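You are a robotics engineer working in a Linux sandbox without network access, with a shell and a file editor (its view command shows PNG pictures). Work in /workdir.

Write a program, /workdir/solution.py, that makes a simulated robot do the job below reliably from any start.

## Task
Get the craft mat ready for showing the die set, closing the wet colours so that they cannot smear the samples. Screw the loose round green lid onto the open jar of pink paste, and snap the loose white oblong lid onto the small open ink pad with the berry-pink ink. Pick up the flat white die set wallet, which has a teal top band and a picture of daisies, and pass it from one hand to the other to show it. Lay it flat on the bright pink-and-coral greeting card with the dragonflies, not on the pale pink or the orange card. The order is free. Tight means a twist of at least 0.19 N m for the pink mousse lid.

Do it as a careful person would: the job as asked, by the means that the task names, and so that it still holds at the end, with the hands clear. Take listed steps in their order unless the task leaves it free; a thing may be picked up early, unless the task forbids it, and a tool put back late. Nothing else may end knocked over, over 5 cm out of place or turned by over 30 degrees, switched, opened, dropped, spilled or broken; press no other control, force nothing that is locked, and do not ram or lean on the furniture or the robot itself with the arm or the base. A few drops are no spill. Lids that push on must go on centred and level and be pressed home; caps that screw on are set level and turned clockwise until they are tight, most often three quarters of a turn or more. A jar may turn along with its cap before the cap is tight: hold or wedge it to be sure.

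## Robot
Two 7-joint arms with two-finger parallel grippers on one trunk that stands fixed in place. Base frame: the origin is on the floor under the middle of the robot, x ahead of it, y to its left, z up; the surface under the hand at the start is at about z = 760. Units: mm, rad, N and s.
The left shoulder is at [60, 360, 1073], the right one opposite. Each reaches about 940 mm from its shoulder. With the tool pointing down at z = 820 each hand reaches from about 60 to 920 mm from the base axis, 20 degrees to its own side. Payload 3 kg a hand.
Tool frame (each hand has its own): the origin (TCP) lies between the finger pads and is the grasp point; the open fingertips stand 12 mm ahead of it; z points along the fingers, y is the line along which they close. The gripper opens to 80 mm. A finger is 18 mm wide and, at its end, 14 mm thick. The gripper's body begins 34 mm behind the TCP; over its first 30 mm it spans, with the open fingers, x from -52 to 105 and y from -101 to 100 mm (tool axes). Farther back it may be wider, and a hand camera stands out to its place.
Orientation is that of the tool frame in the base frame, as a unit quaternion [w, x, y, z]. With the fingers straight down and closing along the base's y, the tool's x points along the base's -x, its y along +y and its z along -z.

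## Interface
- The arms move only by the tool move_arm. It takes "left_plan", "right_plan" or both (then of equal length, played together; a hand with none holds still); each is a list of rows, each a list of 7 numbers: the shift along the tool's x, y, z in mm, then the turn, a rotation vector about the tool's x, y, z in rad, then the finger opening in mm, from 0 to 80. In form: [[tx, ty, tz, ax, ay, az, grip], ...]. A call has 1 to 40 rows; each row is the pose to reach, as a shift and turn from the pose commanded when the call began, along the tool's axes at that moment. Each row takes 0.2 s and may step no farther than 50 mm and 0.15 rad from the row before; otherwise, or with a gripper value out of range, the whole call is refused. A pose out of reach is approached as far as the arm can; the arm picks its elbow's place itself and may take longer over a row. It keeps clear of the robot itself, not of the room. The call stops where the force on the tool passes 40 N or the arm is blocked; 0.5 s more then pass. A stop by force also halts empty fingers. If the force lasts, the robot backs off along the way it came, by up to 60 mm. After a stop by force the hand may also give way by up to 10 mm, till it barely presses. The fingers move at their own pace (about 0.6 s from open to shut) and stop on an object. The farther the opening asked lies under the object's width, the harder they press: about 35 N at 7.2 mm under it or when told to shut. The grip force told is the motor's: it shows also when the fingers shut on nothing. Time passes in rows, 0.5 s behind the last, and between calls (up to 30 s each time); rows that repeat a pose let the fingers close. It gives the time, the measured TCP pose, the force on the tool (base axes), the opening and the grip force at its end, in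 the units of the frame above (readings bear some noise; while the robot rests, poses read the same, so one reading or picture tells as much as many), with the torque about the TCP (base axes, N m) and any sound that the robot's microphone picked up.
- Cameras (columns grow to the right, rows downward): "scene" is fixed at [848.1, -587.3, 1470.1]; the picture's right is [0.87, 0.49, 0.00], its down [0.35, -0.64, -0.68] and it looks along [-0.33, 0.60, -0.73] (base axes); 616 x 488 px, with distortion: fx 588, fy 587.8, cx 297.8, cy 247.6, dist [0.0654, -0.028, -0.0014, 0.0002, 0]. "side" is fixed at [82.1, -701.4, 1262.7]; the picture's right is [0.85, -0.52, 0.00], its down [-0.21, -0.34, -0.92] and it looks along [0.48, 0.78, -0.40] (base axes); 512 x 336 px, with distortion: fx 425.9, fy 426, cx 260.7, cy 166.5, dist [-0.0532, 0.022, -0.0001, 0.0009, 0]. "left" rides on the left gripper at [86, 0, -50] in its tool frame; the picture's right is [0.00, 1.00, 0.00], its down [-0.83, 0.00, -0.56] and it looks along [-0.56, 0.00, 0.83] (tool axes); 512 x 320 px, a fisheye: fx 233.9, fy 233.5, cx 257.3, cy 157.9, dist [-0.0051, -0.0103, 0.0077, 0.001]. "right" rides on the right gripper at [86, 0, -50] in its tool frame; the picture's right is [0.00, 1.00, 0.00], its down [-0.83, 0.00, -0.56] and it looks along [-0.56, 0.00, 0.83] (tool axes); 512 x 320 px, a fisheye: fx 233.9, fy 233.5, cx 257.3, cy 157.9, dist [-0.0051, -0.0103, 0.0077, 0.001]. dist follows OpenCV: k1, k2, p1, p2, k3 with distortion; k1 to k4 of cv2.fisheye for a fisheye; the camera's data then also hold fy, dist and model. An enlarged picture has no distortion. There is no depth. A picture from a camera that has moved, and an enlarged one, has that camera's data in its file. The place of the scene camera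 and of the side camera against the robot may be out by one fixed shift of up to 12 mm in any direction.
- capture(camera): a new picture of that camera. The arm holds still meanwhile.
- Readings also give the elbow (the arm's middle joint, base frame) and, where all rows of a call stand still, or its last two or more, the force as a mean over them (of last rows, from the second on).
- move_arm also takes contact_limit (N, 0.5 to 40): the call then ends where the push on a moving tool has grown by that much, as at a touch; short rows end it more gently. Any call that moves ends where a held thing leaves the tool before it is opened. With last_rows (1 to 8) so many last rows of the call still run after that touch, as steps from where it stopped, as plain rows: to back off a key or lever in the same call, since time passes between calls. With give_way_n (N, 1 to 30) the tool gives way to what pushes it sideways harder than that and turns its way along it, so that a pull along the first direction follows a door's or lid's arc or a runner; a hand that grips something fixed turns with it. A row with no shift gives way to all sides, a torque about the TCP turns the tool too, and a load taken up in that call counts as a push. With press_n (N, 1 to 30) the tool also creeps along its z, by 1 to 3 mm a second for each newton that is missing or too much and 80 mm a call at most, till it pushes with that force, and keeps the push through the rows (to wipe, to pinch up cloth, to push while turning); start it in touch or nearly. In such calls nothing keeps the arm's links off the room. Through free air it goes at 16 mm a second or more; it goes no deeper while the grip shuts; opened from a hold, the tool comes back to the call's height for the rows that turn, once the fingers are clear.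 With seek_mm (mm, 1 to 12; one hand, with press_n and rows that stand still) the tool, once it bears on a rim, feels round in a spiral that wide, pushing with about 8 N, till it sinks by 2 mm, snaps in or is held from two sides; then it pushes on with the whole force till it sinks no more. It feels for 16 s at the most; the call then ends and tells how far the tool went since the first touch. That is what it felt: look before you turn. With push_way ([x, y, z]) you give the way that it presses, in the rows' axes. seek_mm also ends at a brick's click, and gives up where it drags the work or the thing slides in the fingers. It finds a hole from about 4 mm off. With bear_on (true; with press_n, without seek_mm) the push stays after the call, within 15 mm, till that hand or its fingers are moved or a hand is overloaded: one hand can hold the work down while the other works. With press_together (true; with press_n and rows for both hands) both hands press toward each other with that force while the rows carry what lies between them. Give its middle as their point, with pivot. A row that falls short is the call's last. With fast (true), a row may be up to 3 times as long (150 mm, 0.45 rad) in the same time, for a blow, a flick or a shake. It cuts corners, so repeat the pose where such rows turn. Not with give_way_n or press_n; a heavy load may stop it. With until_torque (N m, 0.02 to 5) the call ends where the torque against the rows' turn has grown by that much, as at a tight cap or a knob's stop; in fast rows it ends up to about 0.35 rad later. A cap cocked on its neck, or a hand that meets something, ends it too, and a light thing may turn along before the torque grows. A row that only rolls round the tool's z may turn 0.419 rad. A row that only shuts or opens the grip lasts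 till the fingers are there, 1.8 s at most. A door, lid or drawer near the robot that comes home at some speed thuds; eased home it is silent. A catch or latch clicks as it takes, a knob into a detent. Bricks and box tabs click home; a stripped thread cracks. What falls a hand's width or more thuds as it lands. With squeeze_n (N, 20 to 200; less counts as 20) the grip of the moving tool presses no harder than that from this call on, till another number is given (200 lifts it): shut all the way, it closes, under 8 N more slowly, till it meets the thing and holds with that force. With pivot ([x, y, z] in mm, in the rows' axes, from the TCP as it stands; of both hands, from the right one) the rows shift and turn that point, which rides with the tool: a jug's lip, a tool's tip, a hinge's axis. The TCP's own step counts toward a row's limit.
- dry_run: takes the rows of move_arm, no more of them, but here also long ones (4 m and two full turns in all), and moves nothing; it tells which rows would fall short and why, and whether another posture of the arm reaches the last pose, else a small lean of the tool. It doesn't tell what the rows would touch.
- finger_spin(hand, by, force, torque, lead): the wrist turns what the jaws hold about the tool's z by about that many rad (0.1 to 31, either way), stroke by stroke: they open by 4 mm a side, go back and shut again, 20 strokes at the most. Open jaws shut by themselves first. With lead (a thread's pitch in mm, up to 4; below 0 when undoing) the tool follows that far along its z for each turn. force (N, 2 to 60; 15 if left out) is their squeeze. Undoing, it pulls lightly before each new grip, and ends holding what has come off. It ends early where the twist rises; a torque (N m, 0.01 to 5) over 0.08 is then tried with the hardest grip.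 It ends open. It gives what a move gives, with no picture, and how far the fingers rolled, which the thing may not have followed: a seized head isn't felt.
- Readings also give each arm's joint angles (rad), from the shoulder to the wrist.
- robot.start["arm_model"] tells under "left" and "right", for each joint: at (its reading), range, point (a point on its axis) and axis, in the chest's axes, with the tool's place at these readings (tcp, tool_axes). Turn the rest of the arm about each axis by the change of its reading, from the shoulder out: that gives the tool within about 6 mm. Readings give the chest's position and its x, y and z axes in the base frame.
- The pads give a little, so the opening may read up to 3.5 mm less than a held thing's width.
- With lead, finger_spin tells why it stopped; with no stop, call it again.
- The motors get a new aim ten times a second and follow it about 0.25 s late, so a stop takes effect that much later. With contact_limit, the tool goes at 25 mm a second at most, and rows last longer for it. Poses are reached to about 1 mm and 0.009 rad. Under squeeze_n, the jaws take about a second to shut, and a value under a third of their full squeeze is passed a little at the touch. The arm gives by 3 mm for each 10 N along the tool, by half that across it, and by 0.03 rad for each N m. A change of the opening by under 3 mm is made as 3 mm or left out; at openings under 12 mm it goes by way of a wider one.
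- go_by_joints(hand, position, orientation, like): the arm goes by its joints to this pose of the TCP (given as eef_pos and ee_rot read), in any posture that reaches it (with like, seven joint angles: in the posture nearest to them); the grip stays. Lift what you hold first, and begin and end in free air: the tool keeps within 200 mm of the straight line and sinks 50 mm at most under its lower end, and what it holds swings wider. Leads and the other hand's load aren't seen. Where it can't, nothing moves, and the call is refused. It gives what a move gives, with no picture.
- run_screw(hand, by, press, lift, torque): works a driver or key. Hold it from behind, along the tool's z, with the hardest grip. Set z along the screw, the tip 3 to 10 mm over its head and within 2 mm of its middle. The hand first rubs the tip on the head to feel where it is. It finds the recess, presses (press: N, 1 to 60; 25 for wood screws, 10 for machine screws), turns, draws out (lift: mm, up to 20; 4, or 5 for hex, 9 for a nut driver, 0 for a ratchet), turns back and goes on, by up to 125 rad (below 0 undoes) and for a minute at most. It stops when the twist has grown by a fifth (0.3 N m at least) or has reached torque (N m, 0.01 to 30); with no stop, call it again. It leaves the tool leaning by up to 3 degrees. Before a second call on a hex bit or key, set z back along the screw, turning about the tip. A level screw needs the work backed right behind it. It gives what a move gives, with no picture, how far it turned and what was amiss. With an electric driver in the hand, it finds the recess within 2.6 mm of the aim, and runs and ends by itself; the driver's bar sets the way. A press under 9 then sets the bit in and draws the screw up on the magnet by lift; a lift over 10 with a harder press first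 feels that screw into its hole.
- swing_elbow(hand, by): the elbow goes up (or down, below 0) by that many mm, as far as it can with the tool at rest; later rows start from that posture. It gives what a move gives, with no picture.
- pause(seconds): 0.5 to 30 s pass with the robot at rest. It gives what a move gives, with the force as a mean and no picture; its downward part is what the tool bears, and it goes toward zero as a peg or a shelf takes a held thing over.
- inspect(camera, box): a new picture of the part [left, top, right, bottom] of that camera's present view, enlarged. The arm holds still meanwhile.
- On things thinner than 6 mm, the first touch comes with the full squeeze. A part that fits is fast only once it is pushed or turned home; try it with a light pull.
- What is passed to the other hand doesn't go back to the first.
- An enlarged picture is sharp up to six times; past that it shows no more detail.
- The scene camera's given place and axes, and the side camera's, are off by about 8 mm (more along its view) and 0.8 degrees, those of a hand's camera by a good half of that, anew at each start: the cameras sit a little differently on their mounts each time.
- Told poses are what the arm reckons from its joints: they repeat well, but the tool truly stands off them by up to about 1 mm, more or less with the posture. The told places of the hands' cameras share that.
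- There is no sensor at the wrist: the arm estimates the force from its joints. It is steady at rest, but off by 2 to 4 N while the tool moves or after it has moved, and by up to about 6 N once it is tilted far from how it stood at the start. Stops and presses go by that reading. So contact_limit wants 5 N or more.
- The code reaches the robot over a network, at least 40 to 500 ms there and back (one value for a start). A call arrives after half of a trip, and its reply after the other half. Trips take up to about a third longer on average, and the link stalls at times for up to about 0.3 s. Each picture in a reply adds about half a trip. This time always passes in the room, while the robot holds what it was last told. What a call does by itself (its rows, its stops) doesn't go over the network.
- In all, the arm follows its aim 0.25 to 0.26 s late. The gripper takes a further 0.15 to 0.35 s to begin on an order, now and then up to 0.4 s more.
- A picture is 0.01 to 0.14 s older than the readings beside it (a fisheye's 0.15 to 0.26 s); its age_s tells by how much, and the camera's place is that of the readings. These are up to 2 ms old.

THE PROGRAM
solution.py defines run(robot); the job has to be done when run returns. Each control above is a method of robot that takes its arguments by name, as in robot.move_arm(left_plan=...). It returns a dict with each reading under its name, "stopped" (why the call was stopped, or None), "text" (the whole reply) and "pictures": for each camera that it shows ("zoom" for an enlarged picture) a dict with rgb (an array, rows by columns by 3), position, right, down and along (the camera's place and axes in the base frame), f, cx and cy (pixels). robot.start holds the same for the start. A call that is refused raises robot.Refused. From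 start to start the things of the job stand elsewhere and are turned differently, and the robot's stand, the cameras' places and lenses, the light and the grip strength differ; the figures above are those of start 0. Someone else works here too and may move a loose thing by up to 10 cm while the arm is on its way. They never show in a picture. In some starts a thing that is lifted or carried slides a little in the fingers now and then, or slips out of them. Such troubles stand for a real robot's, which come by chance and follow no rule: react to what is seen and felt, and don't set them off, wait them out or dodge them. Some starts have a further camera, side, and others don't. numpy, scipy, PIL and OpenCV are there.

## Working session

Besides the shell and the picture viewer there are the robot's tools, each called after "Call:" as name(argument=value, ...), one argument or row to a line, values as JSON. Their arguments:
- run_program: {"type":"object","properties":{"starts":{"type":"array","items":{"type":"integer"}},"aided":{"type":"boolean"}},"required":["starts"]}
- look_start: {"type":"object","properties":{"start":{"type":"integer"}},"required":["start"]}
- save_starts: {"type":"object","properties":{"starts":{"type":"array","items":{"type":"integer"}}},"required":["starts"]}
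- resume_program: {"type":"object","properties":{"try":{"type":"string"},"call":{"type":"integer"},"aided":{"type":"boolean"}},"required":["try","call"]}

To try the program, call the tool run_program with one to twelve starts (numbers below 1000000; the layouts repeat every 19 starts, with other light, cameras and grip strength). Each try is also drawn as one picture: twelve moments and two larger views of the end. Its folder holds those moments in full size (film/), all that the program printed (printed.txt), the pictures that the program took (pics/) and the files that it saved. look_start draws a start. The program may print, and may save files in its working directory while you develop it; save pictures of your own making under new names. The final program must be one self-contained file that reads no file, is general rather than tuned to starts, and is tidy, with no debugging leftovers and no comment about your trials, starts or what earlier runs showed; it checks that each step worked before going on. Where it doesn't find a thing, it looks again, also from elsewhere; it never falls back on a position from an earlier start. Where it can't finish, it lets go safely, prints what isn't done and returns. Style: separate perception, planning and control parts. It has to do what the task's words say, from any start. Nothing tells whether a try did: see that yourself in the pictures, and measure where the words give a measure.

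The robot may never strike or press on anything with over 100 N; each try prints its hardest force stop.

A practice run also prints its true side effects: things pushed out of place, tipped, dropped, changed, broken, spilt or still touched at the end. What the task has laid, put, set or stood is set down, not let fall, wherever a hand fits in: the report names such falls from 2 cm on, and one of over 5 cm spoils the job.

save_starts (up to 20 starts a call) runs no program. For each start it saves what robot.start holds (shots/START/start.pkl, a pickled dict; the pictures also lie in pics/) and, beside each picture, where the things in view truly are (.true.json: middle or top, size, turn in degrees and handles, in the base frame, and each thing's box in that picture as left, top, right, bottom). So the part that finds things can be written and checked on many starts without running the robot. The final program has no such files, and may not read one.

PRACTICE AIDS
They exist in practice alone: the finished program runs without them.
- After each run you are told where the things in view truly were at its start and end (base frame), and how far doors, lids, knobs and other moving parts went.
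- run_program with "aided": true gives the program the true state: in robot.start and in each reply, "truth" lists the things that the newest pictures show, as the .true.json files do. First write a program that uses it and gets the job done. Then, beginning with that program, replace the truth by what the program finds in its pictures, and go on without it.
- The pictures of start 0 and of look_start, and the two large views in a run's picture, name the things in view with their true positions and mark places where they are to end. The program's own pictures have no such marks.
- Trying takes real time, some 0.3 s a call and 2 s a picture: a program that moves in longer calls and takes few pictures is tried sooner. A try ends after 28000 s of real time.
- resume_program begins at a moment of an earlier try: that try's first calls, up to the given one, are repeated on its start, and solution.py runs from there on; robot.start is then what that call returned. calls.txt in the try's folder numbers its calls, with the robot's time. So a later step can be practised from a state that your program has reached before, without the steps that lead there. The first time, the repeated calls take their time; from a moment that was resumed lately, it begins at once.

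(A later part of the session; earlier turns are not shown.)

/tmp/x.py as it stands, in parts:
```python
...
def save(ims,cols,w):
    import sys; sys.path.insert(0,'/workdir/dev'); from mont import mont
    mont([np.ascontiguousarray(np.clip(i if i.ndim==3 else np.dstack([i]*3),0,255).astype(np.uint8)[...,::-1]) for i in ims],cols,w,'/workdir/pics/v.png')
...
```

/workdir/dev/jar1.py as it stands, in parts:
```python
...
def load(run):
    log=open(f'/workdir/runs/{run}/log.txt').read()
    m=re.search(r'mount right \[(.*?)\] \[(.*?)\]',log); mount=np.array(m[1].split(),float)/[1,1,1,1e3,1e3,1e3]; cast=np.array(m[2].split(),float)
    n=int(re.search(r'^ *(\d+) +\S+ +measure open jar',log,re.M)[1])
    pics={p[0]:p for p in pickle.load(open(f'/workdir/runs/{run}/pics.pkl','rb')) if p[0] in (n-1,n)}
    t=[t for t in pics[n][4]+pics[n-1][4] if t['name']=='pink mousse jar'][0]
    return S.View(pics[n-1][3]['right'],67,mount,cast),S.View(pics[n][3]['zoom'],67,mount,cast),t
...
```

```bash
cd /workdir; cat src/a_geometry.py src/b_perception.py
```

```text
"""Gets a craft mat ready for showing a die set.

The right hand snaps the white lid on the open ink pad and screws the green lid on the open jar. Then it
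takes the die set wallet off its rack and passes it to the left hand, which lays it on the dragonfly card.
All things are found and measured in the pictures of the two hand cameras.
"""
import itertools
from contextlib import suppress
from dataclasses import dataclass

import cv2
import numpy as np
from scipy import ndimage
from scipy.optimize import least_squares
from scipy.spatial.transform import Rotation


class Trouble(Exception):
    """A step has not worked."""


# ======================================================================================
# Geometry (mm and rad; poses are in the base frame unless said otherwise)
# ======================================================================================

UP = np.array([0.0, 0.0, 1.0])
AHEAD, LEFT = np.eye(3)[:2]
TABLE_Z = 760.0
TABLE_MIDDLE, TABLE_HALF = (600, 0), (400, 520)  # the part of the table that the arms reach
OPEN = 80.0  # the fingers' full opening
rad = np.radians


def unit(vector):
    return np.asarray(vector, float) / np.linalg.norm(vector)


def turn(vector):
    """Rotation matrix of a rotation vector."""
    return Rotation.from_rotvec(vector).as_matrix()


def turn_vector(matrix):
    return Rotation.from_matrix(matrix).as_rotvec()


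def heading(angle):
    return np.array([np.cos(angle), np.sin(angle), 0.0])


def axes_from(z, y):
    """Axes with this z, and with y as near to the given one as can be."""
    z = unit(z)
    y = unit(y - np.dot(y, z) * z)
    return np.column_stack([np.cross(y, z), y, z])


def tilting(normal):
    """The least rotation that takes the upright to a normal."""
    return turn(np.cross(UP, normal) / np.sinc(np.arccos(np.clip(normal[2], -1, 1)) / np.pi))


def leaning(azimuth, lean):
    """Tool axes pointing down, with the camera towards azimuth and the fingers leant that way."""
    out = heading(azimuth)
    return axes_from(out * np.sin(lean) - UP * np.cos(lean), np.cross(out, UP))


@dataclass
class Pose:
    p: np.ndarray
    R: np.ndarray

    @staticmethod
    def level(x, y, z, yaw):
        return Pose(np.array([x, y, z], float), turn(yaw * UP))

    def __matmul__(self, other):
        return Pose(self.apply(other.p), self.R @ other.R)

    def apply(self, points):
        return np.asarray(points, float) @ self.R.T + self.p

    def inverse(self):
        return Pose(-self.R.T @ self.p, self.R.T)

    def shifted(self, shift):
        return Pose(self.p + shift, self.R)

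    def raised(self, height):
        return self.shifted(height * UP)

    def not_below(self, z):
        return self.raised(max(z - self.p[2], 0))

    def swung(self, point, rotation):
        """Turned about a point by a rotation vector."""
        return Pose(point + turn(rotation) @ (self.p - point), turn(rotation) @ self.R)

    def changed(self, change):
        """Shifted by change[:3] and turned by change[3:], both in its own axes."""
        return self @ Pose(change[:3], turn(change[3:]))

    def near(self, other, distance, angle=np.inf):
        return np.linalg.norm(self.p - other.p) < distance and np.linalg.norm(turn_vector(self.R.T @ other.R)) < angle

    @property
    def yaw(self):
        return np.arctan2(self.R[1, 0], self.R[0, 0])

    @property
    def tilt(self):
        return np.arccos(np.clip(self.R[2, 2], -1, 1))


# The hand camera in the tool frame; its axes are the picture's right, down and along.
CAMERA = Pose(np.array([86.0, 0.0, -50.0]), axes_from([-np.sin(rad(34)), 0.0, np.cos(rad(34))], -AHEAD))


# ======================================================================================
# Perception: pictures
# ======================================================================================

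class View:
    """A picture of a hand camera, plain (fisheye) or enlarged (pinhole), with the fingers' opening."""

    def __init__(self, picture, opening, mount=np.zeros(6), cast=np.ones(3)):
        self.picture = picture
        self.opening = opening
        self.told = Pose(np.array(picture["position"], float), axes_from(picture["along"], np.array(picture["down"])))
        self.camera = self.told.changed(mount)
        self.rgb = picture["rgb"].astype(np.float32) / np.float32(cast)
        self.focal = np.array([picture["f"], picture.get("fy", picture["f"])])
        self.centre = np.array([picture["cx"], picture["cy"]])
        self.fisheye = picture.get("dist") if picture.get("model") == "fisheye" else None

    def project(self, points):
        local = self.camera.inverse().apply(points)
        if self.fisheye is None:
            return local[..., :2] / np.maximum(local[..., 2:], 1e-3) * self.focal + self.centre
        radius = np.hypot(local[..., :1], local[..., 1:2]) + 1e-9
        angle = np.arctan2(radius, local[..., 2:])
        angle = angle * np.polyval([*self.fisheye[::-1], 1.0], angle ** 2)
        return local[..., :2] / radius * angle * self.focal + self.centre

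    def unobstructed(self, points):
        """Which points lie in the lens's field and not behind the hand's own fingers or body."""
        local = self.camera.inverse().apply(points)
        free = local[..., 2] > np.cos(rad(60)) * np.linalg.norm(local, axis=-1)
        ray = local @ CAMERA.R.T
        for face in (10.0, -10.0):
            share = (face - CAMERA.p[0]) / np.minimum(ray[..., 0], -1e-6)
            aside = np.abs(share * ray[..., 1]) - self.opening / 2
            ahead = CAMERA.p[2] + share * ray[..., 2]
            free &= (share > 1) | ~((ahead < -26) | ((ahead < 14) & (aside > -3) & (aside < 32)))
        return free

    def sample(self, image, points):
        """The image's values at a 2D array of points in the room, and where they are valid."""
        pixels = self.project(points).astype(np.float32)
        inside = np.all((pixels >= 1) & (pixels <= np.array(image.shape[1::-1]) - 2), axis=-1)
        return cv2.remap(image, pixels, None, cv2.INTER_LINEAR), inside & self.unobstructed(points)


def plane_points(frame, half, step):
    """A grid in the frame's xy plane: columns go along its x, rows along its y."""
    x, y = (np.arange(-h, h + step / 2, step) for h in np.broadcast_to(half, 2))
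    return frame.apply(np.stack([*np.meshgrid(x, y), np.zeros((len(y), len(x)))], axis=-1))


def colour_cast(pictures):
    """The camera's colour of grey, taken from the bright parts of its pictures (mostly the table)."""
    pixels = np.concatenate([picture["rgb"][:200, 100:-100].reshape(-1, 3) for picture in pictures]).astype(float)
    bright = pixels[(pixels.min(axis=1) > np.median(pixels.min(axis=1))) & (pixels.max(axis=1) < 245)]
    return np.median(bright / bright[:, 1:2], axis=0)


def chroma(rgb):
    """Red and blue against green, free of the brightness."""
    level = rgb.mean(axis=-1) + 15
    return (rgb[..., 0] - rgb[..., 1]) / level, (rgb[..., 2] - rgb[..., 1]) / level


def colour_filter(hue, width, rise, fall=(8.0, 9.0)):
    """A filter that gives 1 within width of a hue (degrees), where the strength lies between the two ramps."""
    def passes(rgb):
        red, blue = chroma(cv2.GaussianBlur(rgb, None, 0.6))
        strength = np.hypot(red, blue)
        off = np.abs((np.degrees(np.arctan2(blue, red)) - hue + 180) % 360 - 180)
        return np.float32(np.clip(2 - off / width, 0, 1) * np.interp(strength, [*rise, *fall], [0, 1, 1, 0]))
    return passes


def pink_or_glare(rgb):
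    """Passes what is faintly pink, unless it is too dark to tell, and what glare has whitened."""
    level = cv2.GaussianBlur(rgb.mean(axis=-1), None, 0.6)
    bright = np.percentile(level, 95)
    pink = colour_filter(0, 60, (0.0, 0.07))(rgb) * np.interp(level, [40, 70], [0, 1])
    return np.float32(np.maximum(pink, np.interp(level, [bright, bright + 25], [0, 1])))


def redness(rgb):
    return chroma(rgb)[0]


def darkness(rgb):
    return -rgb[..., 1]


# ======================================================================================
# Perception: finding and measuring flat patterns
# ======================================================================================

@dataclass
class Patch:
    """A polygon on a thing's top face. It runs counter-clockwise round what the colour filter shows
    brighter, clockwise round a hole; depth is the height of a side in the same colour."""
    corners: np.ndarray
    value: float = 1.0
    depth: float = 0.0
    closed: bool = True


def oblong(x, y, length, width, radius=0.0):
    corners = []
    for quarter, (sx, sy) in enumerate([(1, 1), (-1, 1), (-1, -1), (1, -1)]):
        middle = np.array([x + sx * (length / 2 - radius), y + sy * (width / 2 - radius)])
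        steps = np.linspace(0, 1, 4) if radius else [0]
        corners += [middle + radius * heading((quarter + s) * np.pi / 2)[:2] for s in steps]
    return np.array(corners)


def disc(radius):
    return radius * np.array([heading(a)[:2] for a in np.linspace(0, 2 * np.pi, 120, endpoint=False)])


@dataclass
class Pattern:
    """What a top face looks like through a colour filter, with a blank margin round it."""
    colour: callable
    patches: list
    margin: float = 5.0

    @property
    def radius(self):
        return max(np.linalg.norm(patch.corners, axis=1).max() for patch in self.patches)

    def template(self, yaw, step):
        """The pattern drawn at this yaw, and the mask of the patches with their margin."""
        half = int((self.radius + self.margin) / step) + 2
        drawn, covered = np.zeros((2, 6 * half + 3, 6 * half + 3), np.float32)
        for patch in self.patches:
            corners = np.int32(np.round((patch.corners @ turn(yaw * UP)[:2, :2].T / step + half) * 3 + 1))
            cv2.fillPoly(drawn, [corners], patch.value)
            cv2.fillPoly(covered, [corners], 1.0)
        drawn, covered = (cv2.resize(a, (2 * half + 1,) * 2, interpolation=cv2.INTER_AREA) for a in (drawn, covered))
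        return drawn, np.float32(ndimage.distance_transform_edt(covered < 0.5) <= self.margin / step)

    def edges(self):
        """Points along the outlines, the normals towards their darker side, and their depths."""
        outlines = [np.vstack([p.corners, p.corners[:1]]) if p.closed else p.corners for p in self.patches]
        spacing = sum(np.linalg.norm(np.diff(outline, axis=0), axis=1).sum() for outline in outlines) / 240
        rows = []
        for patch, outline in zip(self.patches, outlines):
            for a, b in zip(outline, outline[1:]):
                count = int(round(np.linalg.norm(b - a) / spacing))
                normal = np.cross([*unit(b - a), 0], UP)
                rows += [[*(a + (b - a) * (k + 1) / (count + 1)), 0, *normal, patch.depth] for k in range(count)]
        rows = np.array(rows)
        return rows[:, :3], rows[:, 3:6], rows[:, 6]


def search(views, pattern, frames, half, step, yaws):
    """Slides and turns the pattern over the frames' planes. Returns its best pose and score (1 is a full match)."""
    images = [pattern.colour(view.rgb) for view in views]
    templates = [pattern.template(yaw, step) for yaw in yaws]
    best, best_score = None, -np.inf
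    for frame in frames:
        grid = plane_points(frame, np.add(half, pattern.radius + pattern.margin), step)
        total, weights = np.zeros((2, *grid.shape[:2]), np.float32)
        for view, image in zip(views, images):
            values, valid = view.sample(image, grid)
            sight = view.camera.p - grid
            weight = valid * ((sight @ frame.R[:, 2]) ** 2 / np.sum(sight ** 2, axis=-1)) ** 3
            total += weight * values
            weights += weight
        seen = total / np.maximum(weights, 1e-9)
        for yaw, (drawn, mask) in zip(yaws, templates):
            overlap = cv2.filter2D(seen, -1, drawn, borderType=cv2.BORDER_CONSTANT)
            present = cv2.filter2D(seen ** 2, -1, mask, borderType=cv2.BORDER_CONSTANT)
            score = (2 * overlap - present) / np.sum(drawn ** 2)
            if score.max() > best_score:
                best_score = float(score.max())
                best = Pose(grid[np.unravel_index(score.argmax(), score.shape)], frame.R @ turn(yaw * UP))
    return best, best_score


def find_edges(view, image, pattern_edges, pose, reach):
    """Looks for each edge point within reach of where the pose puts it.

    Returns the points that were found, their normals, their pixels and the picture's way across the edge.
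    """
    points, normals, depths = pattern_edges
    side_seen = np.sum((pose.inverse().apply(view.camera.p) - points) * normals, axis=1) > 0
    rim = points - np.outer(depths * side_seen, UP)
    offsets = np.arange(-24, 25) * reach / 16
    profiles, valid = view.sample(image, pose.apply(rim[:, None] + offsets[:, None] * normals[:, None]))
    slope = -ndimage.gaussian_filter1d(profiles, 2.5, order=1, mode="nearest")
    peak = 8 + slope[:, 8:-8].argmax(axis=1)
    before, top, after = (slope[np.arange(len(rim)), peak + k] for k in (-1, 0, 1))
    use = valid.all(axis=1) & (top > 1e-4) & (top >= before) & (top >= after)
    if use.sum() < 12:
        return None
    use &= top > 0.2 * np.median(top[use])
    shift = offsets[peak] + (after - before) / np.maximum(2 * top - before - after, 1e-9) * reach / 32
    edge = (rim + shift[:, None] * normals)[use]
    pixels = view.project(pose.apply(edge))
    along = view.project(pose.apply(edge + 0.1 * np.cross(UP, normals[use]))) - pixels
    return rim[use], normals[use], pixels, along[:, ::-1] * [1, -1] / np.linalg.norm(along, axis=1, keepdims=True)


def refine(views, pattern, start, spread, reaches):
    """Fits the pattern's edges to the views; spread tells how far each of the pose's six numbers may be off.

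    Returns the pose, and the share of the edges that lie in place in the view that shows most of them.
    """
    edges = pattern.edges()
    images = [pattern.colour(view.rgb) for view in views]
    spread = np.array([*spread, 0.5])  # the seventh number lets all patches swell, as blur makes them
    scaled = np.zeros(7)
    for reach in reaches:
        pose = start.changed((scaled * spread)[:6])
        found = [(view, find_edges(view, image, edges, pose, reach)) for view, image in zip(views, images)]
        found = [(view, *hits) for view, hits in found if hits]
        if not found:
            return start, 0.0

        def misses(x):
            moved, swell = start.changed((x * spread)[:6]), x[6] * spread[6]
            return [np.sum((view.project(moved.apply(rim + swell * normals)) - pixels) * across, axis=1)
                    for view, rim, normals, pixels, across in found]

        for _ in range(4):
            off = np.concatenate(misses(scaled))
            noise = max(1.5 * np.median(np.abs(off)), 0.3)
            weight = 0.4 / noise / (1 + (off / (2.5 * noise)) ** 2)
            scaled = least_squares(lambda x: np.append(np.concatenate(misses(x)) * weight, x), scaled, method="lm").x
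    in_place = max(np.sum(np.abs(off) < 2.0) for off in misses(scaled))
    return start.changed((scaled * spread)[:6]), in_place / len(edges[0])


# ======================================================================================
# Perception: how a hand camera truly sits on its mount
# ======================================================================================

FINGER_CORNER = 49.0  # the outer corners of the open finger pads, either side of FINGER_FACE
FINGER_FACE = Pose(np.array([9.0, 0.65, 9.9]), axes_from([1, 0, 0], UP))
FINGER_PADS = Pattern(darkness, [Patch(np.array([[0, -13], [0, 0], [-8, 0]]) + [FINGER_CORNER, 0], closed=False),
                                 Patch(np.array([[8, 0], [0, 0], [0, -13]]) - [FINGER_CORNER, 0], closed=False)])


def finger_face(views):
    """Where the open finger pads appear, in the camera's frame, or None. Only they are dark in every view."""
    view = View({**views[0].picture, "rgb": np.max([other.picture["rgb"] for other in views], axis=0)}, np.inf)
    told = view.told @ CAMERA.inverse() @ FINGER_FACE
    starts = [told.changed(np.array([x, y, 0, 0, 0, 0])) for x in (-5, 5) for y in (-8, 0, 8)]
    fits = [refine([view], FINGER_PADS, start, [5, 5, 8, 1e-4, 1e-4, 0.02], (10, 5, 2, 1.2)) for start in starts]
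    face, share = max(fits, key=lambda fit: fit[1])
    return view.told.inverse() @ face if share > 0.85 else None


def match_features(views):
    """For pairs of views, the rays (each in its camera's frame) along which both see the same feature."""
    grid = plane_points(Pose.level(*TABLE_MIDDLE, TABLE_Z, 0), TABLE_HALF, 1.0)
    sift = cv2.SIFT_create(2500, contrastThreshold=0.012)
    found = []
    for view in views:
        grey, valid = view.sample(view.rgb[..., 1].copy(), grid)
        valid &= np.linalg.norm(grid - view.camera.p, axis=-1) < 600
        grey = np.clip(grey * 200 / np.percentile(grey[valid], 90), 0, 255).astype(np.uint8)
        keys = sift.detect(grey, ndimage.binary_erosion(valid, iterations=8).astype(np.uint8))
        upright = {key.pt: cv2.KeyPoint(*key.pt, key.size, 0, key.response, key.octave) for key in keys}
        keys, marks = sift.compute(grey, list(upright.values()))
        rays = view.told.inverse().apply(np.reshape([[*key.pt, 0.0] for key in keys], (-1, 3)) + grid[0, 0])
        found.append((rays / np.linalg.norm(rays, axis=1, keepdims=True), marks))
    pairs = []
    for (i, (a, marks_a)), (j, (b, marks_b)) in itertools.combinations(enumerate(found), 2):
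        matches = cv2.BFMatcher().knnMatch(marks_a, marks_b, k=2) if min(len(a), len(b)) > 8 else []
        good = [best for best, second in matches if best.distance < 0.7 * second.distance]
        if len(good) >= 8:
            pairs.append((i, j, a[[m.queryIdx for m in good]], b[[m.trainIdx for m in good]]))
    return pairs


def calibrate_mount(views):
    """The change of the camera's told pose that makes the views' rays meet and puts the fingers in place."""
    pairs = match_features(views)
    face = finger_face(views)
    corners = [[-FINGER_CORNER, 0, 0], [FINGER_CORNER, 0, 0]]
    true_corners = (CAMERA.inverse() @ FINGER_FACE).apply(corners)

    def finger_misses(change):
        if face is None:
            return np.zeros(4)
        seen, meant = face.apply(corners), (true_corners - change[:3]) @ turn(change[3:6])
        return (meant[:, :2] - seen[:, :2] * meant[:, 2:] / seen[:, 2:]).ravel()

    def ray_misses(change):
        """By how many mrad each pair of rays misses the plane through both cameras."""
        cameras = [view.told.changed(change[:6] + own) for view, own in zip(views, change[6:].reshape(-1, 6))]
        angles = [np.zeros(1)]
        for i, j, a, b in pairs:
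            base = unit(cameras[j].p - cameras[i].p)
            a, b = a @ cameras[i].R.T, b @ cameras[j].R.T
            angles.append(np.cross(a, b) @ base / np.sqrt(2 - (a @ base) ** 2 - (b @ base) ** 2))
        return 1000 * np.concatenate(angles)

    # Six numbers for the mount, and six small ones for the arm's own error at each view.
    spread = np.concatenate([np.repeat([6.0, 0.008], 3), np.tile(np.repeat([0.4, 0.0007], 3), len(views))])
    scaled = np.zeros(len(spread))
    for noise in (30, 15, 8, 4, 2, 2):
        weight = 1.5 / noise / (1 + (ray_misses(scaled * spread) / noise) ** 2)
        scaled = least_squares(lambda x: np.concatenate([ray_misses(x * spread) * weight,
                                                         finger_misses(x * spread) / 0.1, x]), scaled, method="lm").x
    return (scaled * spread)[:6]
```

```bash
cd /workdir; cat src/c_things.py src/d_relief.py; cat dev/log.py dev/fault.py dev/build.sh
```

```text
# ======================================================================================
# Perception: the things of the job. A thing's pose is that of the middle of its top face.
# ======================================================================================

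@dataclass(eq=False)
class Thing:
    name: str
    size: tuple  # length, width, height
    rough: Pattern  # for finding it
    fine: Pattern  # for measuring it
    period: float  # the turn after which it looks the same (0 if it is round)
    floors: tuple = (3,)  # the heights over the table at which it may stand

    @property
    def step(self):
        """The size of the cells in which it is searched for."""
        return max(self.rough.radius / 25, 1.2)


SWATCHES = [Patch(oblong(3.25 + 8.35 * i, 8.35 * j, 7.17, 7.17), 0.62 + 0.14 * (j - i))
            for i in (-1, 0, 1) for j in (-1, 0, 1)]
PAD_LID = Thing("white lid", (68.5, 39, 12), Pattern(colour_filter(16, 6, (0.0, 0.8)), SWATCHES, 7),
                Pattern(redness, SWATCHES), 2 * np.pi)
FELT = [Patch(oblong(0, 0, 54.5, 27.9, 3))]
INK_PAD = Thing("open ink pad", (67, 39, 13), Pattern(colour_filter(15, 7, (0.25, 0.5)), FELT, 4),
                Pattern(redness, FELT), np.pi)
JAR_LID = Thing("green lid", (67, 67, 13.5),
                Pattern(colour_filter(-170, 14, (0.04, 0.11), (0.33, 0.45)),
                        [Patch(disc(33), depth=11), Patch(oblong(0, 0, 33.5, 42.4)[::-1], 0.0)]),
                Pattern(darkness, [Patch(oblong(0, 0, 33.5, 42.4)), Patch(oblong(0, 0, 32.4, 41.3)[::-1])]), np.pi)
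JAR = Thing("open jar", (66, 66, 36),
            Pattern(colour_filter(0, 18, (0.025, 0.07), (0.17, 0.25)), [Patch(disc(31), depth=12)], 12),
            Pattern(pink_or_glare, [Patch(disc(30.55))]), 0.0)
WALLET_PRINT = [Patch(oblong(84.4, 0, 36.2, 150)), Patch(oblong(-0.8, 25.8, 107.8, 73.4), 0.7)]
WALLET = Thing("wallet", (205, 150, 4), Pattern(colour_filter(166, 14, (0.06, 0.3)), WALLET_PRINT, 12),
               Pattern(colour_filter(166, 40, (0.0, 0.5)), WALLET_PRINT), 2 * np.pi, tuple(range(5, 140, 20)))
CARD_PRINT = Pattern(colour_filter(14, 17, (0.3, 0.55)), [Patch(oblong(0, 0, 173, 124))], 12)
CARD = Thing("dragonfly card", (181, 133, 5), CARD_PRINT, CARD_PRINT, np.pi)
LIDS = (PAD_LID, JAR_LID)
THINGS = (*LIDS, INK_PAD, JAR, WALLET, CARD)


def match(views, thing, frames, half):
    """The best pose for a thing in these frames' planes, up to half off their origins, and its score."""
    return search(views, thing.rough, frames, half, thing.step, np.arange(0, max(thing.period, 0.1), np.pi / 18))


def find_thing(views, thing, expected, half, tilt=1e-4):
    """The rough pose of a thing that may be off the expected one by half, and tilted by about tilt, or None."""
    pose, score = match(views, thing, [expected], half)
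    log('  find', thing.name, round(score, 2), pose)  #DEV
    if score < 0.55:
        return None
    near = sorted(views, key=lambda view: np.linalg.norm(view.camera.p - pose.p))[:5]
    spread = [3 * thing.step, 3 * thing.step, 4 * thing.step, tilt, tilt, 0.1]
    return refine(near, thing.rough, pose, spread, thing.step * np.array([3, 2, 1.5]))[0]


def find_anywhere(views, thing, middle=TABLE_MIDDLE, half=TABLE_HALF):
    """The rough pose of a thing within the area, or None. A lid may also have fallen on or against others."""
    def levels(floors):
        return [Pose.level(*middle[:2], TABLE_Z + floor + thing.size[2], 0) for floor in floors]

    pose, score = match(views, thing, levels(thing.floors), half)
    if score < 0.78 and thing in LIDS:
        pose, score = match(views, thing, levels(range(3, 70, 12)), half)
    if score < 0.78 and thing in LIDS:
        slopes = [turn(rad(angle) * heading(rad(way))) for angle in (20, 40) for way in range(0, 360, 30)]
        frames = [Pose(pose.p + height * UP, axes) for axes in [np.eye(3), *slopes] for height in (-8, 0, 8)]
        return find_thing(views, thing, match(views, thing, frames, 20)[0], 10, 0.1)
    return find_thing(views, thing, pose, 10)


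def measure_thing(views, thing, rough, tilt=1e-4):
    """The exact pose of a thing from close views, or None if they do not show it there."""
    spread = [3 * thing.step, 3 * thing.step, 4 * thing.step, tilt, tilt, 0.1]
    rough = refine(views, thing.rough, rough, spread, thing.step * np.array([2.5, 1.5]))[0]
    pose, share = refine(views, thing.fine, rough, spread, thing.step * np.array([1.5, 0.8, 0.5]))
    log('  measure', thing.name, round(share, 2), pose, truth=thing)  #DEV
    return pose if share > 0.5 else None


# ======================================================================================
# Perception: what stands in the hands' way
# ======================================================================================

class Relief:
    """The heights of what stands on the table. A point counts as solid where most views
    agree on its colour, and that is not the colour of the table behind it."""

    STEP = 4.0

    def __init__(self, views):
        self.views = views
        self.grid = plane_points(Pose.level(*TABLE_MIDDLE, TABLE_Z + 3, 0), TABLE_HALF, self.STEP)
        images = [cv2.GaussianBlur(np.log(view.rgb + 20), None, 1.0) for view in views]
        gains = np.ma.median(self.departures(images, self.grid).reshape(len(views), -1, 3), axis=1).filled(0)
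        images = [image - gain for image, gain in zip(images, gains)]
        unlike_table = np.linalg.norm(self.departures(images, self.grid).filled(0), axis=-1)
        self.heights = np.full(self.grid.shape[:2], TABLE_Z)
        for height in range(20, 130, 6):
            points = self.grid + height * UP
            departures = self.departures(images, points)
            votes = np.linalg.norm(departures.filled(1), axis=-1) < 0.15
            for vote, view, unlike in zip(votes, views, unlike_table):
                behind = points + (points - view.camera.p) * height / (view.camera.p[2] - points[0, 0, 2])
                vote &= self.lookup(unlike, behind) > 0.2
            share = votes.sum(axis=0) / np.maximum(departures[..., 0].count(axis=0), 4)
            self.heights[ndimage.uniform_filter(share, 3) > 0.5] = points[0, 0, 2]

    def departures(self, images, points):
        """By how much each view's colour at the points differs from the median of those that look down on them."""
        samples = []
        for view, image in zip(self.views, images):
            colours, valid = view.sample(image, points)
            sight = view.camera.p - points
            valid &= sight[..., 2] > 0.6 * np.linalg.norm(sight, axis=-1)
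            samples.append(np.ma.array(colours, mask=np.dstack([~valid] * 3)))
        samples = np.ma.stack(samples)
        return samples - np.ma.median(samples, axis=0)

    def lookup(self, cells, points):
        columns, rows = np.moveaxis((points - self.grid[0, 0])[..., :2] / self.STEP, -1, 0)
        return ndimage.map_coordinates(cells, [rows, columns], order=0)

    def add(self, thing, pose):
        """Enters a thing whose pose is known."""
        inside = np.all(np.abs(pose.inverse().apply(self.grid)[..., :2]) < np.divide(thing.size[:2], 2), axis=-1)
        self.heights[inside] = np.maximum(self.heights[inside], pose.p[2])

    def overlap(self, points):
        """By how much, in all, the points lie inside what stands there or close beside it."""
        return np.sum(np.maximum(self.lookup(ndimage.maximum_filter(self.heights, 7), points) - points[:, 2], 0))


def room_under(views, wallet, points):
    """The share of these points under the wallet through which some view sees the plain grey table."""
    free = np.zeros(points.shape[:2], bool)
    local = wallet.inverse().apply(points)
    for view in views:
        colours, valid = view.sample(view.rgb, points)
        camera = wallet.inverse().apply(view.camera.p)
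        crossing = local + (camera - local) * local[..., 2:] / (local[..., 2:] - camera[2])
        valid &= np.any(np.abs(crossing[..., :2]) > np.divide(WALLET.size[:2], 2) + 6, axis=-1)
        free |= valid & (np.hypot(*chroma(colours)) < 0.15)
    return free.mean()


# ---- development logging ----
import pickle, time
np.set_printoptions(precision=2, suppress=True, linewidth=250)
_LOG = dict(file=None, truth={}, time=0, n=0, pics=[])
_NAMES = {'white lid': 'pink dye pad lid', 'open ink pad': 'pink dye ink pad', 'green lid': 'pink mousse lid', 'open jar': 'pink mousse jar', 'wallet': 'die set wallet', 'dragonfly card': 'dragonfly greeting card'}
Pose.__repr__ = lambda s: f"<{s.p.round(1)} yaw {np.degrees(s.yaw):.1f} tilt {np.degrees(s.tilt):.1f}>"
def log(*a, truth=None):
    if _LOG['file'] is None: return
    t = _LOG['truth'].get(_NAMES[truth.name]) if truth else None
    print(f"{_LOG['n']:3d} {_LOG['time']:6.1f}", *a, *(['| true', t['centre'], t['yaw'], t['tilt'], t.get('foot_top_z')] if t else []), file=_LOG['file'], flush=True)
def log_call(hand, goal, options):
    r = hand.reply; m = goal.inverse() @ hand.tcp
    extra = [x for x in r['text'].split('\n') if not x.startswith(('left_', 'right_', 'time', 'chest')) and x.strip() and 'joints allow' not in x]
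    o = options if isinstance(options, str) else ','.join(f'{k}={v}' for k, v in options.items() if k != 'push_way')
    log('    .', hand.side[0], hand.tcp, 'miss', round(np.linalg.norm(m.p), 1), round(np.linalg.norm(turn_vector(m.R)), 3), 'w', hand.width, hand.read('finger_force'), 'F', hand.read('force'), 'q', hand.read('joint angles').round(1), o, 'STOP' if r['stopped'] else '', ' / '.join(extra)[:260])
def log_start(robot):
    _LOG['file'] = open('log.txt', 'w'); _LOG['t0'] = time.time()
    def wrap(name):
        f = getattr(robot, name)
        def g(**k):
            _LOG['n'] += 1
            try: r = f(**k)
            except robot.Refused as e:
                log('REFUSED', name, str(e)[:150]); raise
            _LOG['time'] = r.get('time', _LOG['time'])
            if name in ('capture', 'inspect'):
                _LOG['pics'].append((_LOG['n'], name, k, r['pictures'], r.get('truth')))
                for t in r.get('truth') or []: _LOG['truth'][t['name']] = t
            return r
        setattr(robot, name, g)
    for n in ('move_arm', 'capture', 'inspect', 'go_by_joints', 'pause'): wrap(n)
def log_end(robot):
    log('END', round(time.time() - _LOG['t0']))
    pickle.dump(_LOG['pics'], open('pics.pkl', 'wb'))
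ONLY = ''
def only(steps):
    return {k: v for k, v in steps.items() if not ONLY or any(w in k for w in ONLY.split(','))}


# ---- development: injected faults, chosen by the start number ----
import os
_START = int((os.getcwd().split('start') + ['0'])[1])
_F = FAULTS.get(_START, {})
ONLY = _F.get('only', ONLY)
_play, _survey = Hand.play, Job.survey
_COUNT = dict(n=0, done=False)
def _faulty_play(self, poses, openings=None, **options):
    drop = _F.get('drop')
    if drop and not _COUNT['done'] and self.load is globals()[drop[0]] and self.side == drop[1] and openings is None:
        _COUNT['n'] += 1
        if _COUNT['n'] == drop[2]:
            _COUNT['done'] = True
            _play(self, poses[:max(1, int(len(poses) * drop[3]))], None, **options)
            log('INJECT drop', self.tcp)
            _play(self, [self.aim] * 3, 80); _play(self, [self.aim] * 3, 0)
            self.reply['stopped'] = 'lost it'
            return False
    return _play(self, poses, openings, **options)
Hand.play = _faulty_play
def _faulty_survey(self):
    _survey(self)
    if self.surveys == 1:
        for name, (dx, dy, dyaw) in _F.get('shift', {}).items():
            t = globals()[name]; p = self.places[t]
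            self.places[t] = Pose(p.p + [dx, dy, 0], turn(rad(dyaw) * UP) @ p.R)
            log('INJECT shift', name, self.places[t])
Job.survey = _faulty_survey
#!/bin/bash
# dev build (with logging) unless called with "final"
cd /workdir
if [ "$1" = final ]; then cat src/*.py | grep -v '#DEV$' > solution.py; else cat src/*.py dev/log.py > solution.py; for a in "$@"; do echo "$a" >> solution.py; done; fi
python3 -c "import ast;ast.parse(open('solution.py').read())" && python3 -B -c "import solution"
```

```bash
cd /workdir; sed -n '/ 7[5-9] /,/ 102 /p' runs/025_start230/log.txt | cut -c1-260 | head -50
```

```text
 75  122.4     . r <[ 522.5 -119.5  828.6] yaw 114.2 tilt 179.6> miss 0.3 0.008 w 80.1 0.0 F [-0.8  0.3 -2. ] q [ 0.3  0.4  0.2  2.3 -0.1  0.5  1.7]   
 76  122.4   find white lid 0.73 <[ 526.7 -120.4  777.2] yaw 114.0 tilt 0.0>
 77  122.4   measure white lid 1.0 <[ 527.4 -121.4  777.3] yaw 113.8 tilt 0.1> | true [522.0, -121.0, 772.0] -66.0 0 [766.0, 778.0]
 77  122.4 MOVED white lid <[ 522.4 -119.8  777.2] yaw 24.0 tilt 0.0> <[ 527.4 -121.4  777.3] yaw 113.8 tilt 0.1>
 78  123.9     . r <[ 521.8 -120.   890.2] yaw 114.1 tilt 179.7> miss 0.7 0.005 w 80.1 0.0 F [-1.  -0.3 -2.5] q [ 0.3  0.2  0.2  2.3 -0.1  0.6  1.7]   
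 79  128.6     . r <[ 523.2 -119.3  890.1] yaw -111.1 tilt 179.9> miss 0.4 0.003 w 80.1 0.0 F [-1.  -2.2 -1.6] q [-0.   0.2  0.5  2.3 -0.2  0.6 -0.6]   
 80  133.2     . r <[ 523.4 -117.9  890.4] yaw 23.9 tilt 179.9> miss 0.5 0.002 w 80.1 0.1 F [ 0.  -0.2 -2.2] q [-0.4  0.3  0.9  2.3 -0.4  0.7 -2.8]   
 81  134.4     . r <[ 523.5 -117.2  828.9] yaw 23.8 tilt 179.9> miss 1.0 0.001 w 80.1 0.0 F [-0.9 -1.2 -1.7] q [-0.3  0.5  0.7  2.3 -0.6  0.6 -2.6]   
 82  134.4   find white lid 0.94 <[ 521.4 -120.   777.3] yaw 23.8 tilt 0.1>
 83  134.4   measure white lid 1.0 <[ 522.6 -120.4  777.9] yaw 23.8 tilt 0.2> | true [522.0, -121.0, 772.0] -66.0 0 [766.0, 778.0]
 83  134.4 MOVED white lid <[ 527.4 -121.4  777.3] yaw 113.8 tilt 0.1> <[ 522.6 -120.4  777.9] yaw 23.8 tilt 0.2>
 84  135.9     . r <[ 523.8 -117.8  889.6] yaw 23.7 tilt 179.8> miss 0.5 0.003 w 80.1 0.0 F [-0.4 -1.9 -2.1] q [-0.4  0.3  0.9  2.3 -0.4  0.7 -2.8]   
 85  139.6     . r <[ 521.9 -127.8  890.3] yaw 103.2 tilt 179.8> miss 3.0 0.184 w 80.1 0.0 F [-0.4 -1.  -2.1] q [-0.9  1.7  1.7  2.2 -1.6  1.7 -3.6]   right hand out of reach, approached as far as the arm can: row 13 (row 13: joint 2, 7 at its end (1 is at the
 86  140.4     . r <[ 521.6 -127.8  890.2] yaw 103.7 tilt 179.8> miss 3.2 0.175 w 80.1 0.1 F [-0.6 -1.1 -1.9] q [-0.9  1.6  1.7  2.2 -1.6  1.7 -3.6]   right hand out of reach, approached as far as the arm can: row 1 (row 1: joint 7 at its end (1 is at the shou
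 87  141.2     . r <[ 521.6 -127.6  890.2] yaw 103.7 tilt 179.9> miss 3.3 0.175 w 80.1 0.0 F [-0.5 -1.3 -2.2] q [-0.9  1.6  1.7  2.2 -1.6  1.7 -3.6]   right hand out of reach, approached as far as the arm can: row 1 (row 1: joint 7 at its end (1 is at the shou
 87  141.2 TROUBLE close_ink_pad the right arm cannot reach its goal
 89  143.8     . r <[ 521.7 -127.6  890.2] yaw 103.7 tilt 179.9> miss 0.1 0.0 w 80.1 0.0 F [-0.6 -1.3 -2. ] q [-0.9  1.6  1.7  2.2 -1.6  1.7 -3.6]   
 90  145.0     . r <[ 521.7 -127.6  929.9] yaw 103.7 tilt 179.9> miss 0.3 0.0 w 80.1 0.0 F [-1.6 -0.4 -1.5] q [-0.9  1.5  1.7  2.2 -1.5  1.7 -3.6]   
 91  146.1     . r <[ 520.5 -127.5 1010.3] yaw 103.6 tilt 179.8> miss 1.1 0.002 w 80.1 0.1 F [ 0.  -0.9 -2. ] q [-0.9  1.5  1.9  2.1 -1.4  1.8 -3.6]   
 93  148.6     . l <[ 400.1  420.1 1059.9] yaw -179.9 tilt 180.0> miss 0.2 0.002 w 80.1 0.0 F [-0.5 -1.2 -0.4] q [-0.3 -0.6  0.1  2.7  0.1  1.1 -0.2]   
 94  156.5     . r <[ 522.5 -120.7 1010.1] yaw 113.5 tilt 179.8> miss 0.3 0.004 w 80.1 0.1 F [-0.6 -1.  -1.8] q [-0.1 -0.   0.6  2.2  0.   0.9  1.6] joints  
 95  158.8     . r <[ 522.7 -119.6  829.7] yaw 113.7 tilt 179.8> miss 1.0 0.002 w 80.1 0.1 F [-0.7  0.4  1. ] q [-0.   0.4  0.4  2.3 -0.3  0.5  1.9]   
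 96  158.8   find white lid 0.72 <[ 526.9 -121.   777.9] yaw 113.8 tilt 0.2>
 97  158.8   measure white lid 1.0 <[ 527.2 -121.   778. ] yaw 113.8 tilt 0.3> | true [522.0, -121.0, 772.0] -66.0 0 [766.0, 778.0]
 97  158.8 MOVED white lid <[ 522.6 -120.4  777.9] yaw 23.8 tilt 0.2> <[ 527.2 -121.   778. ] yaw 113.8 tilt 0.3>
 98  160.3     . r <[ 522.6 -120.1  889.7] yaw 113.7 tilt 179.8> miss 0.4 0.002 w 80.1 0.2 F [ 0.4 -0.6 -0.8] q [-0.1  0.2  0.5  2.3 -0.2  0.6  1.8]   
 99  164.2     . r <[ 523.3 -118.4  890.4] yaw 41.6 tilt 179.6> miss 0.9 0.311 w 80.1 0.0 F [-1.1 -0.2 -2. ] q [ 1.9  1.4 -1.6  2.2  1.5  1.5  2.1]   right hand out of reach, approached as far as the arm can: row 12 (row 12: joint 7 at its end (1 is at the sho
100  165.2     . r <[ 523.6 -119.   889.8] yaw 41.0 tilt 179.7> miss 1.4 0.3 w 80.1 0.2 F [-0.8 -0.7 -1.2] q [ 1.8  1.6 -1.6  2.2  1.6  1.6  2.1]   right hand out of reach, approached as far as the arm can: row 1 (row 1: joint 7 at its end (1 is at the shoulde
101  166.8     . r <[ 523.3 -118.8  889.9] yaw 41.0 tilt 179.6> miss 1.2 0.3 w 80.1 0.1 F [-0.9 -0.1 -2. ] q [ 1.8  1.7 -1.7  2.2  1.6  1.7  2.1]   right hand out of reach, approached as far as the arm can: row 1 (row 1: joint 2, 7 at its end (1 is at the shou
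101  166.8 TROUBLE close_ink_pad the right arm cannot reach its goal
103  169.3     . r <[ 523.2 -118.8  890.1] yaw 41.0 tilt 179.6> miss 0.2 0.0 w 80.1 0.2 F [-0.9  0.  -2.1] q [ 1.8  1.7 -1.7  2.2  1.6  1.7  2.1]   
104  170.6     . r <[ 523.  -119.9  930.1] yaw 41.0 tilt 179.7> miss 0.9 0.002 w 80.1 0.1 F [-1.3 -1.1 -3.1] q [ 1.8  1.5 -1.7  2.2  1.5  1.7  2.1]   
105  171.8     . r <[ 522.7 -119.2 1010.1] yaw 41.0 tilt 179.7> miss 0.6 0.002 w 80.1 0.1 F [-1.   0.2 -2.2] q [ 1.8  1.5 -1.9  2.1  1.4  1.8  2.1]   
107  174.4     . l <[ 400.2  420.1 1059.9] yaw -179.9 tilt 180.0> miss 0.2 0.002 w 80.1 0.0 F [-0.2 -1.4  0.9] q [-0.3 -0.6  0.1  2.7  0.1  1.1 -0.2]   
108  182.1     . r <[ 526.9 -121.1 1009.6] yaw 23.8 tilt 179.8> miss 0.5 0.002 w 80.1 0.1 F [-1.6  0.2 -2.6] q [ 0.8  0.  -0.3  2.2  0.   0.9 -3.1] joints  
109  184.3     . r <[ 527.4 -121.4  828.9] yaw 23.7 tilt 179.7> miss 0.5 0.004 w 80.1 0.0 F [-1.5 -1.7 -1.3] q [ 0.7  0.4 -0.2  2.3  0.2  0.5 -3.2]   
110  184.3   find white lid 0.92 <[ 522.8 -120.2  778. ] yaw 23.8 tilt 0.3>
111  184.3   measure white lid 1.0 <[ 522.4 -120.5  777.8] yaw 23.8 tilt 0.4> | true [522.0, -121.0, 772.0] -66.0 0 [766.0, 778.0]
111  184.3 MOVED white lid <[ 527.2 -121.   778. ] yaw 113.8 tilt 0.3> <[ 522.4 -120.5  777.8] yaw 23.8 tilt 0.4>
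112  185.9     . r <[ 526.5 -121.6  890.1] yaw 23.8 tilt 179.7> miss 0.9 0.002 w 80.1 0.1 F [-2.5  0.7 -3.5] q [ 0.7  0.2 -0.2  2.3  0.1  0.6 -3.2]   
113  189.5     . r <[ 520.4 -118.5  890.6] yaw 104.2 tilt 179.5> miss 2.3 0.167 w 80.1 0.1 F [-1.   1.  -2.2] q [-0.9  1.6  1.6  2.2 -1.6  1.6 -3.6]   right hand out of reach, approached as far as the arm can: row 13 (row 13: joint 7 at its end (1 is at the sh
114  190.3     . r <[ 519.9 -117.7  889.8] yaw 104.4 tilt 179.9> miss 1.4 0.164 w 80.1 0.1 F [-0.5  0.7 -2.6] q [-0.9  1.6  1.6  2.2 -1.6  1.7 -3.6]   right hand out of reach, approached as far as the arm can: row 1 (row 1: joint 7 at its end (1 is at the shou
115  191.1     . r <[ 519.9 -117.7  889.8] yaw 104.4 tilt 179.9> miss 1.4 0.164 w 80.1 0.1 F [-0.7  0.8 -2.7] q [-0.9  1.6  1.6  2.2 -1.6  1.7 -3.6]   right hand out of reach, approached as far as the arm can: row 1 (row 1: joint 7 at its end (1 is at the shou
115  191.1 TROUBLE close_ink_pad the right arm cannot reach its goal
117  193.7     . r <[ 519.9 -117.7  889.8] yaw 104.4 tilt 179.9> miss 0.0 0.0 w 80.1 0.1 F [-0.7  0.7 -2.7] q [-0.9  1.6  1.6  2.2 -1.6  1.7 -3.6]   
118  194.9     . r <[ 519.6 -117.9  929.8] yaw 104.4 tilt 179.9> miss 0.3 0.0 w 80.1 0.1 F [-0.7 -1.2 -2.8] q [-0.9  1.6  1.7  2.2 -1.5  1.7 -3.6]   
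119  196.1     . r <[ 519.1 -118.3 1010.7] yaw 104.4 tilt 179.5> miss 1.2 0.006 w 80.1 0.0 F [-0.6 -1.5 -2.8] q [-0.8  1.5  1.9  2.1 -1.4  1.8 -3.6]   
121  198.7     . l <[ 400.1  419.9 1060. ] yaw -179.9 tilt 180.0> miss 0.1 0.002 w 80.1 0.0 F [ 0.5 -0.6  0.5] q [-0.3 -0.6  0.1  2.7  0.1  1.1 -0.2]   
122  206.6     . r <[ 522.6 -120.6 1009.8] yaw 113.8 tilt 179.5> miss 0.3 0.002 w 80.1 0.1 F [-0.4 -1.8 -2.9] q [ 0.  -0.   0.5  2.3  0.   0.9  1.6] joints  
123  208.8     . r <[ 522.2 -120.1  829. ] yaw 113.9 tilt 179.5> miss 0.4 0.003 w 80.1 0.1 F [-1.   0.  -2.3] q [ 0.1  0.4  0.3  2.3 -0.3  0.5  1.8]   
```

```bash
cd /workdir; bash dev/build.sh; cat > /tmp/v1.py <<'E'
import pickle,sys,numpy as np,cv2
from PIL import Image
d=sys.argv[1]; ns=[int(a) for a in sys.argv[2:]]
P=pickle.load(open(d+'/pics.pkl','rb'))
ims=[]
for n,name,k,pics,tr in P:
    if n in ns:
        for v in pics.values():
            im=v['rgb']; im=cv2.resize(im,(int(im.shape[1]*400/im.shape[0]),400),interpolation=cv2.INTER_CUBIC); ims.append(im)
rows=[];cur=[];w=0
for im in ims:
    if w+im.shape[1]>1500 and cur: rows.append(cur);cur=[];w=0
    cur.append(im);w+=im.shape[1]
rows.append(cur)
W=max(sum(i.shape[1] for i in r) for r in rows)
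out=np.vstack([np.pad(np.hstack(r),((0,0),(0,W-sum(i.shape[1] for i in r)),(0,0))) for r in rows])
Image.fromarray(out).save('/tmp/v.png')
E
python3 /tmp/v1.py runs/025_start230 76 77 82 83
```

```text
(no output)
```

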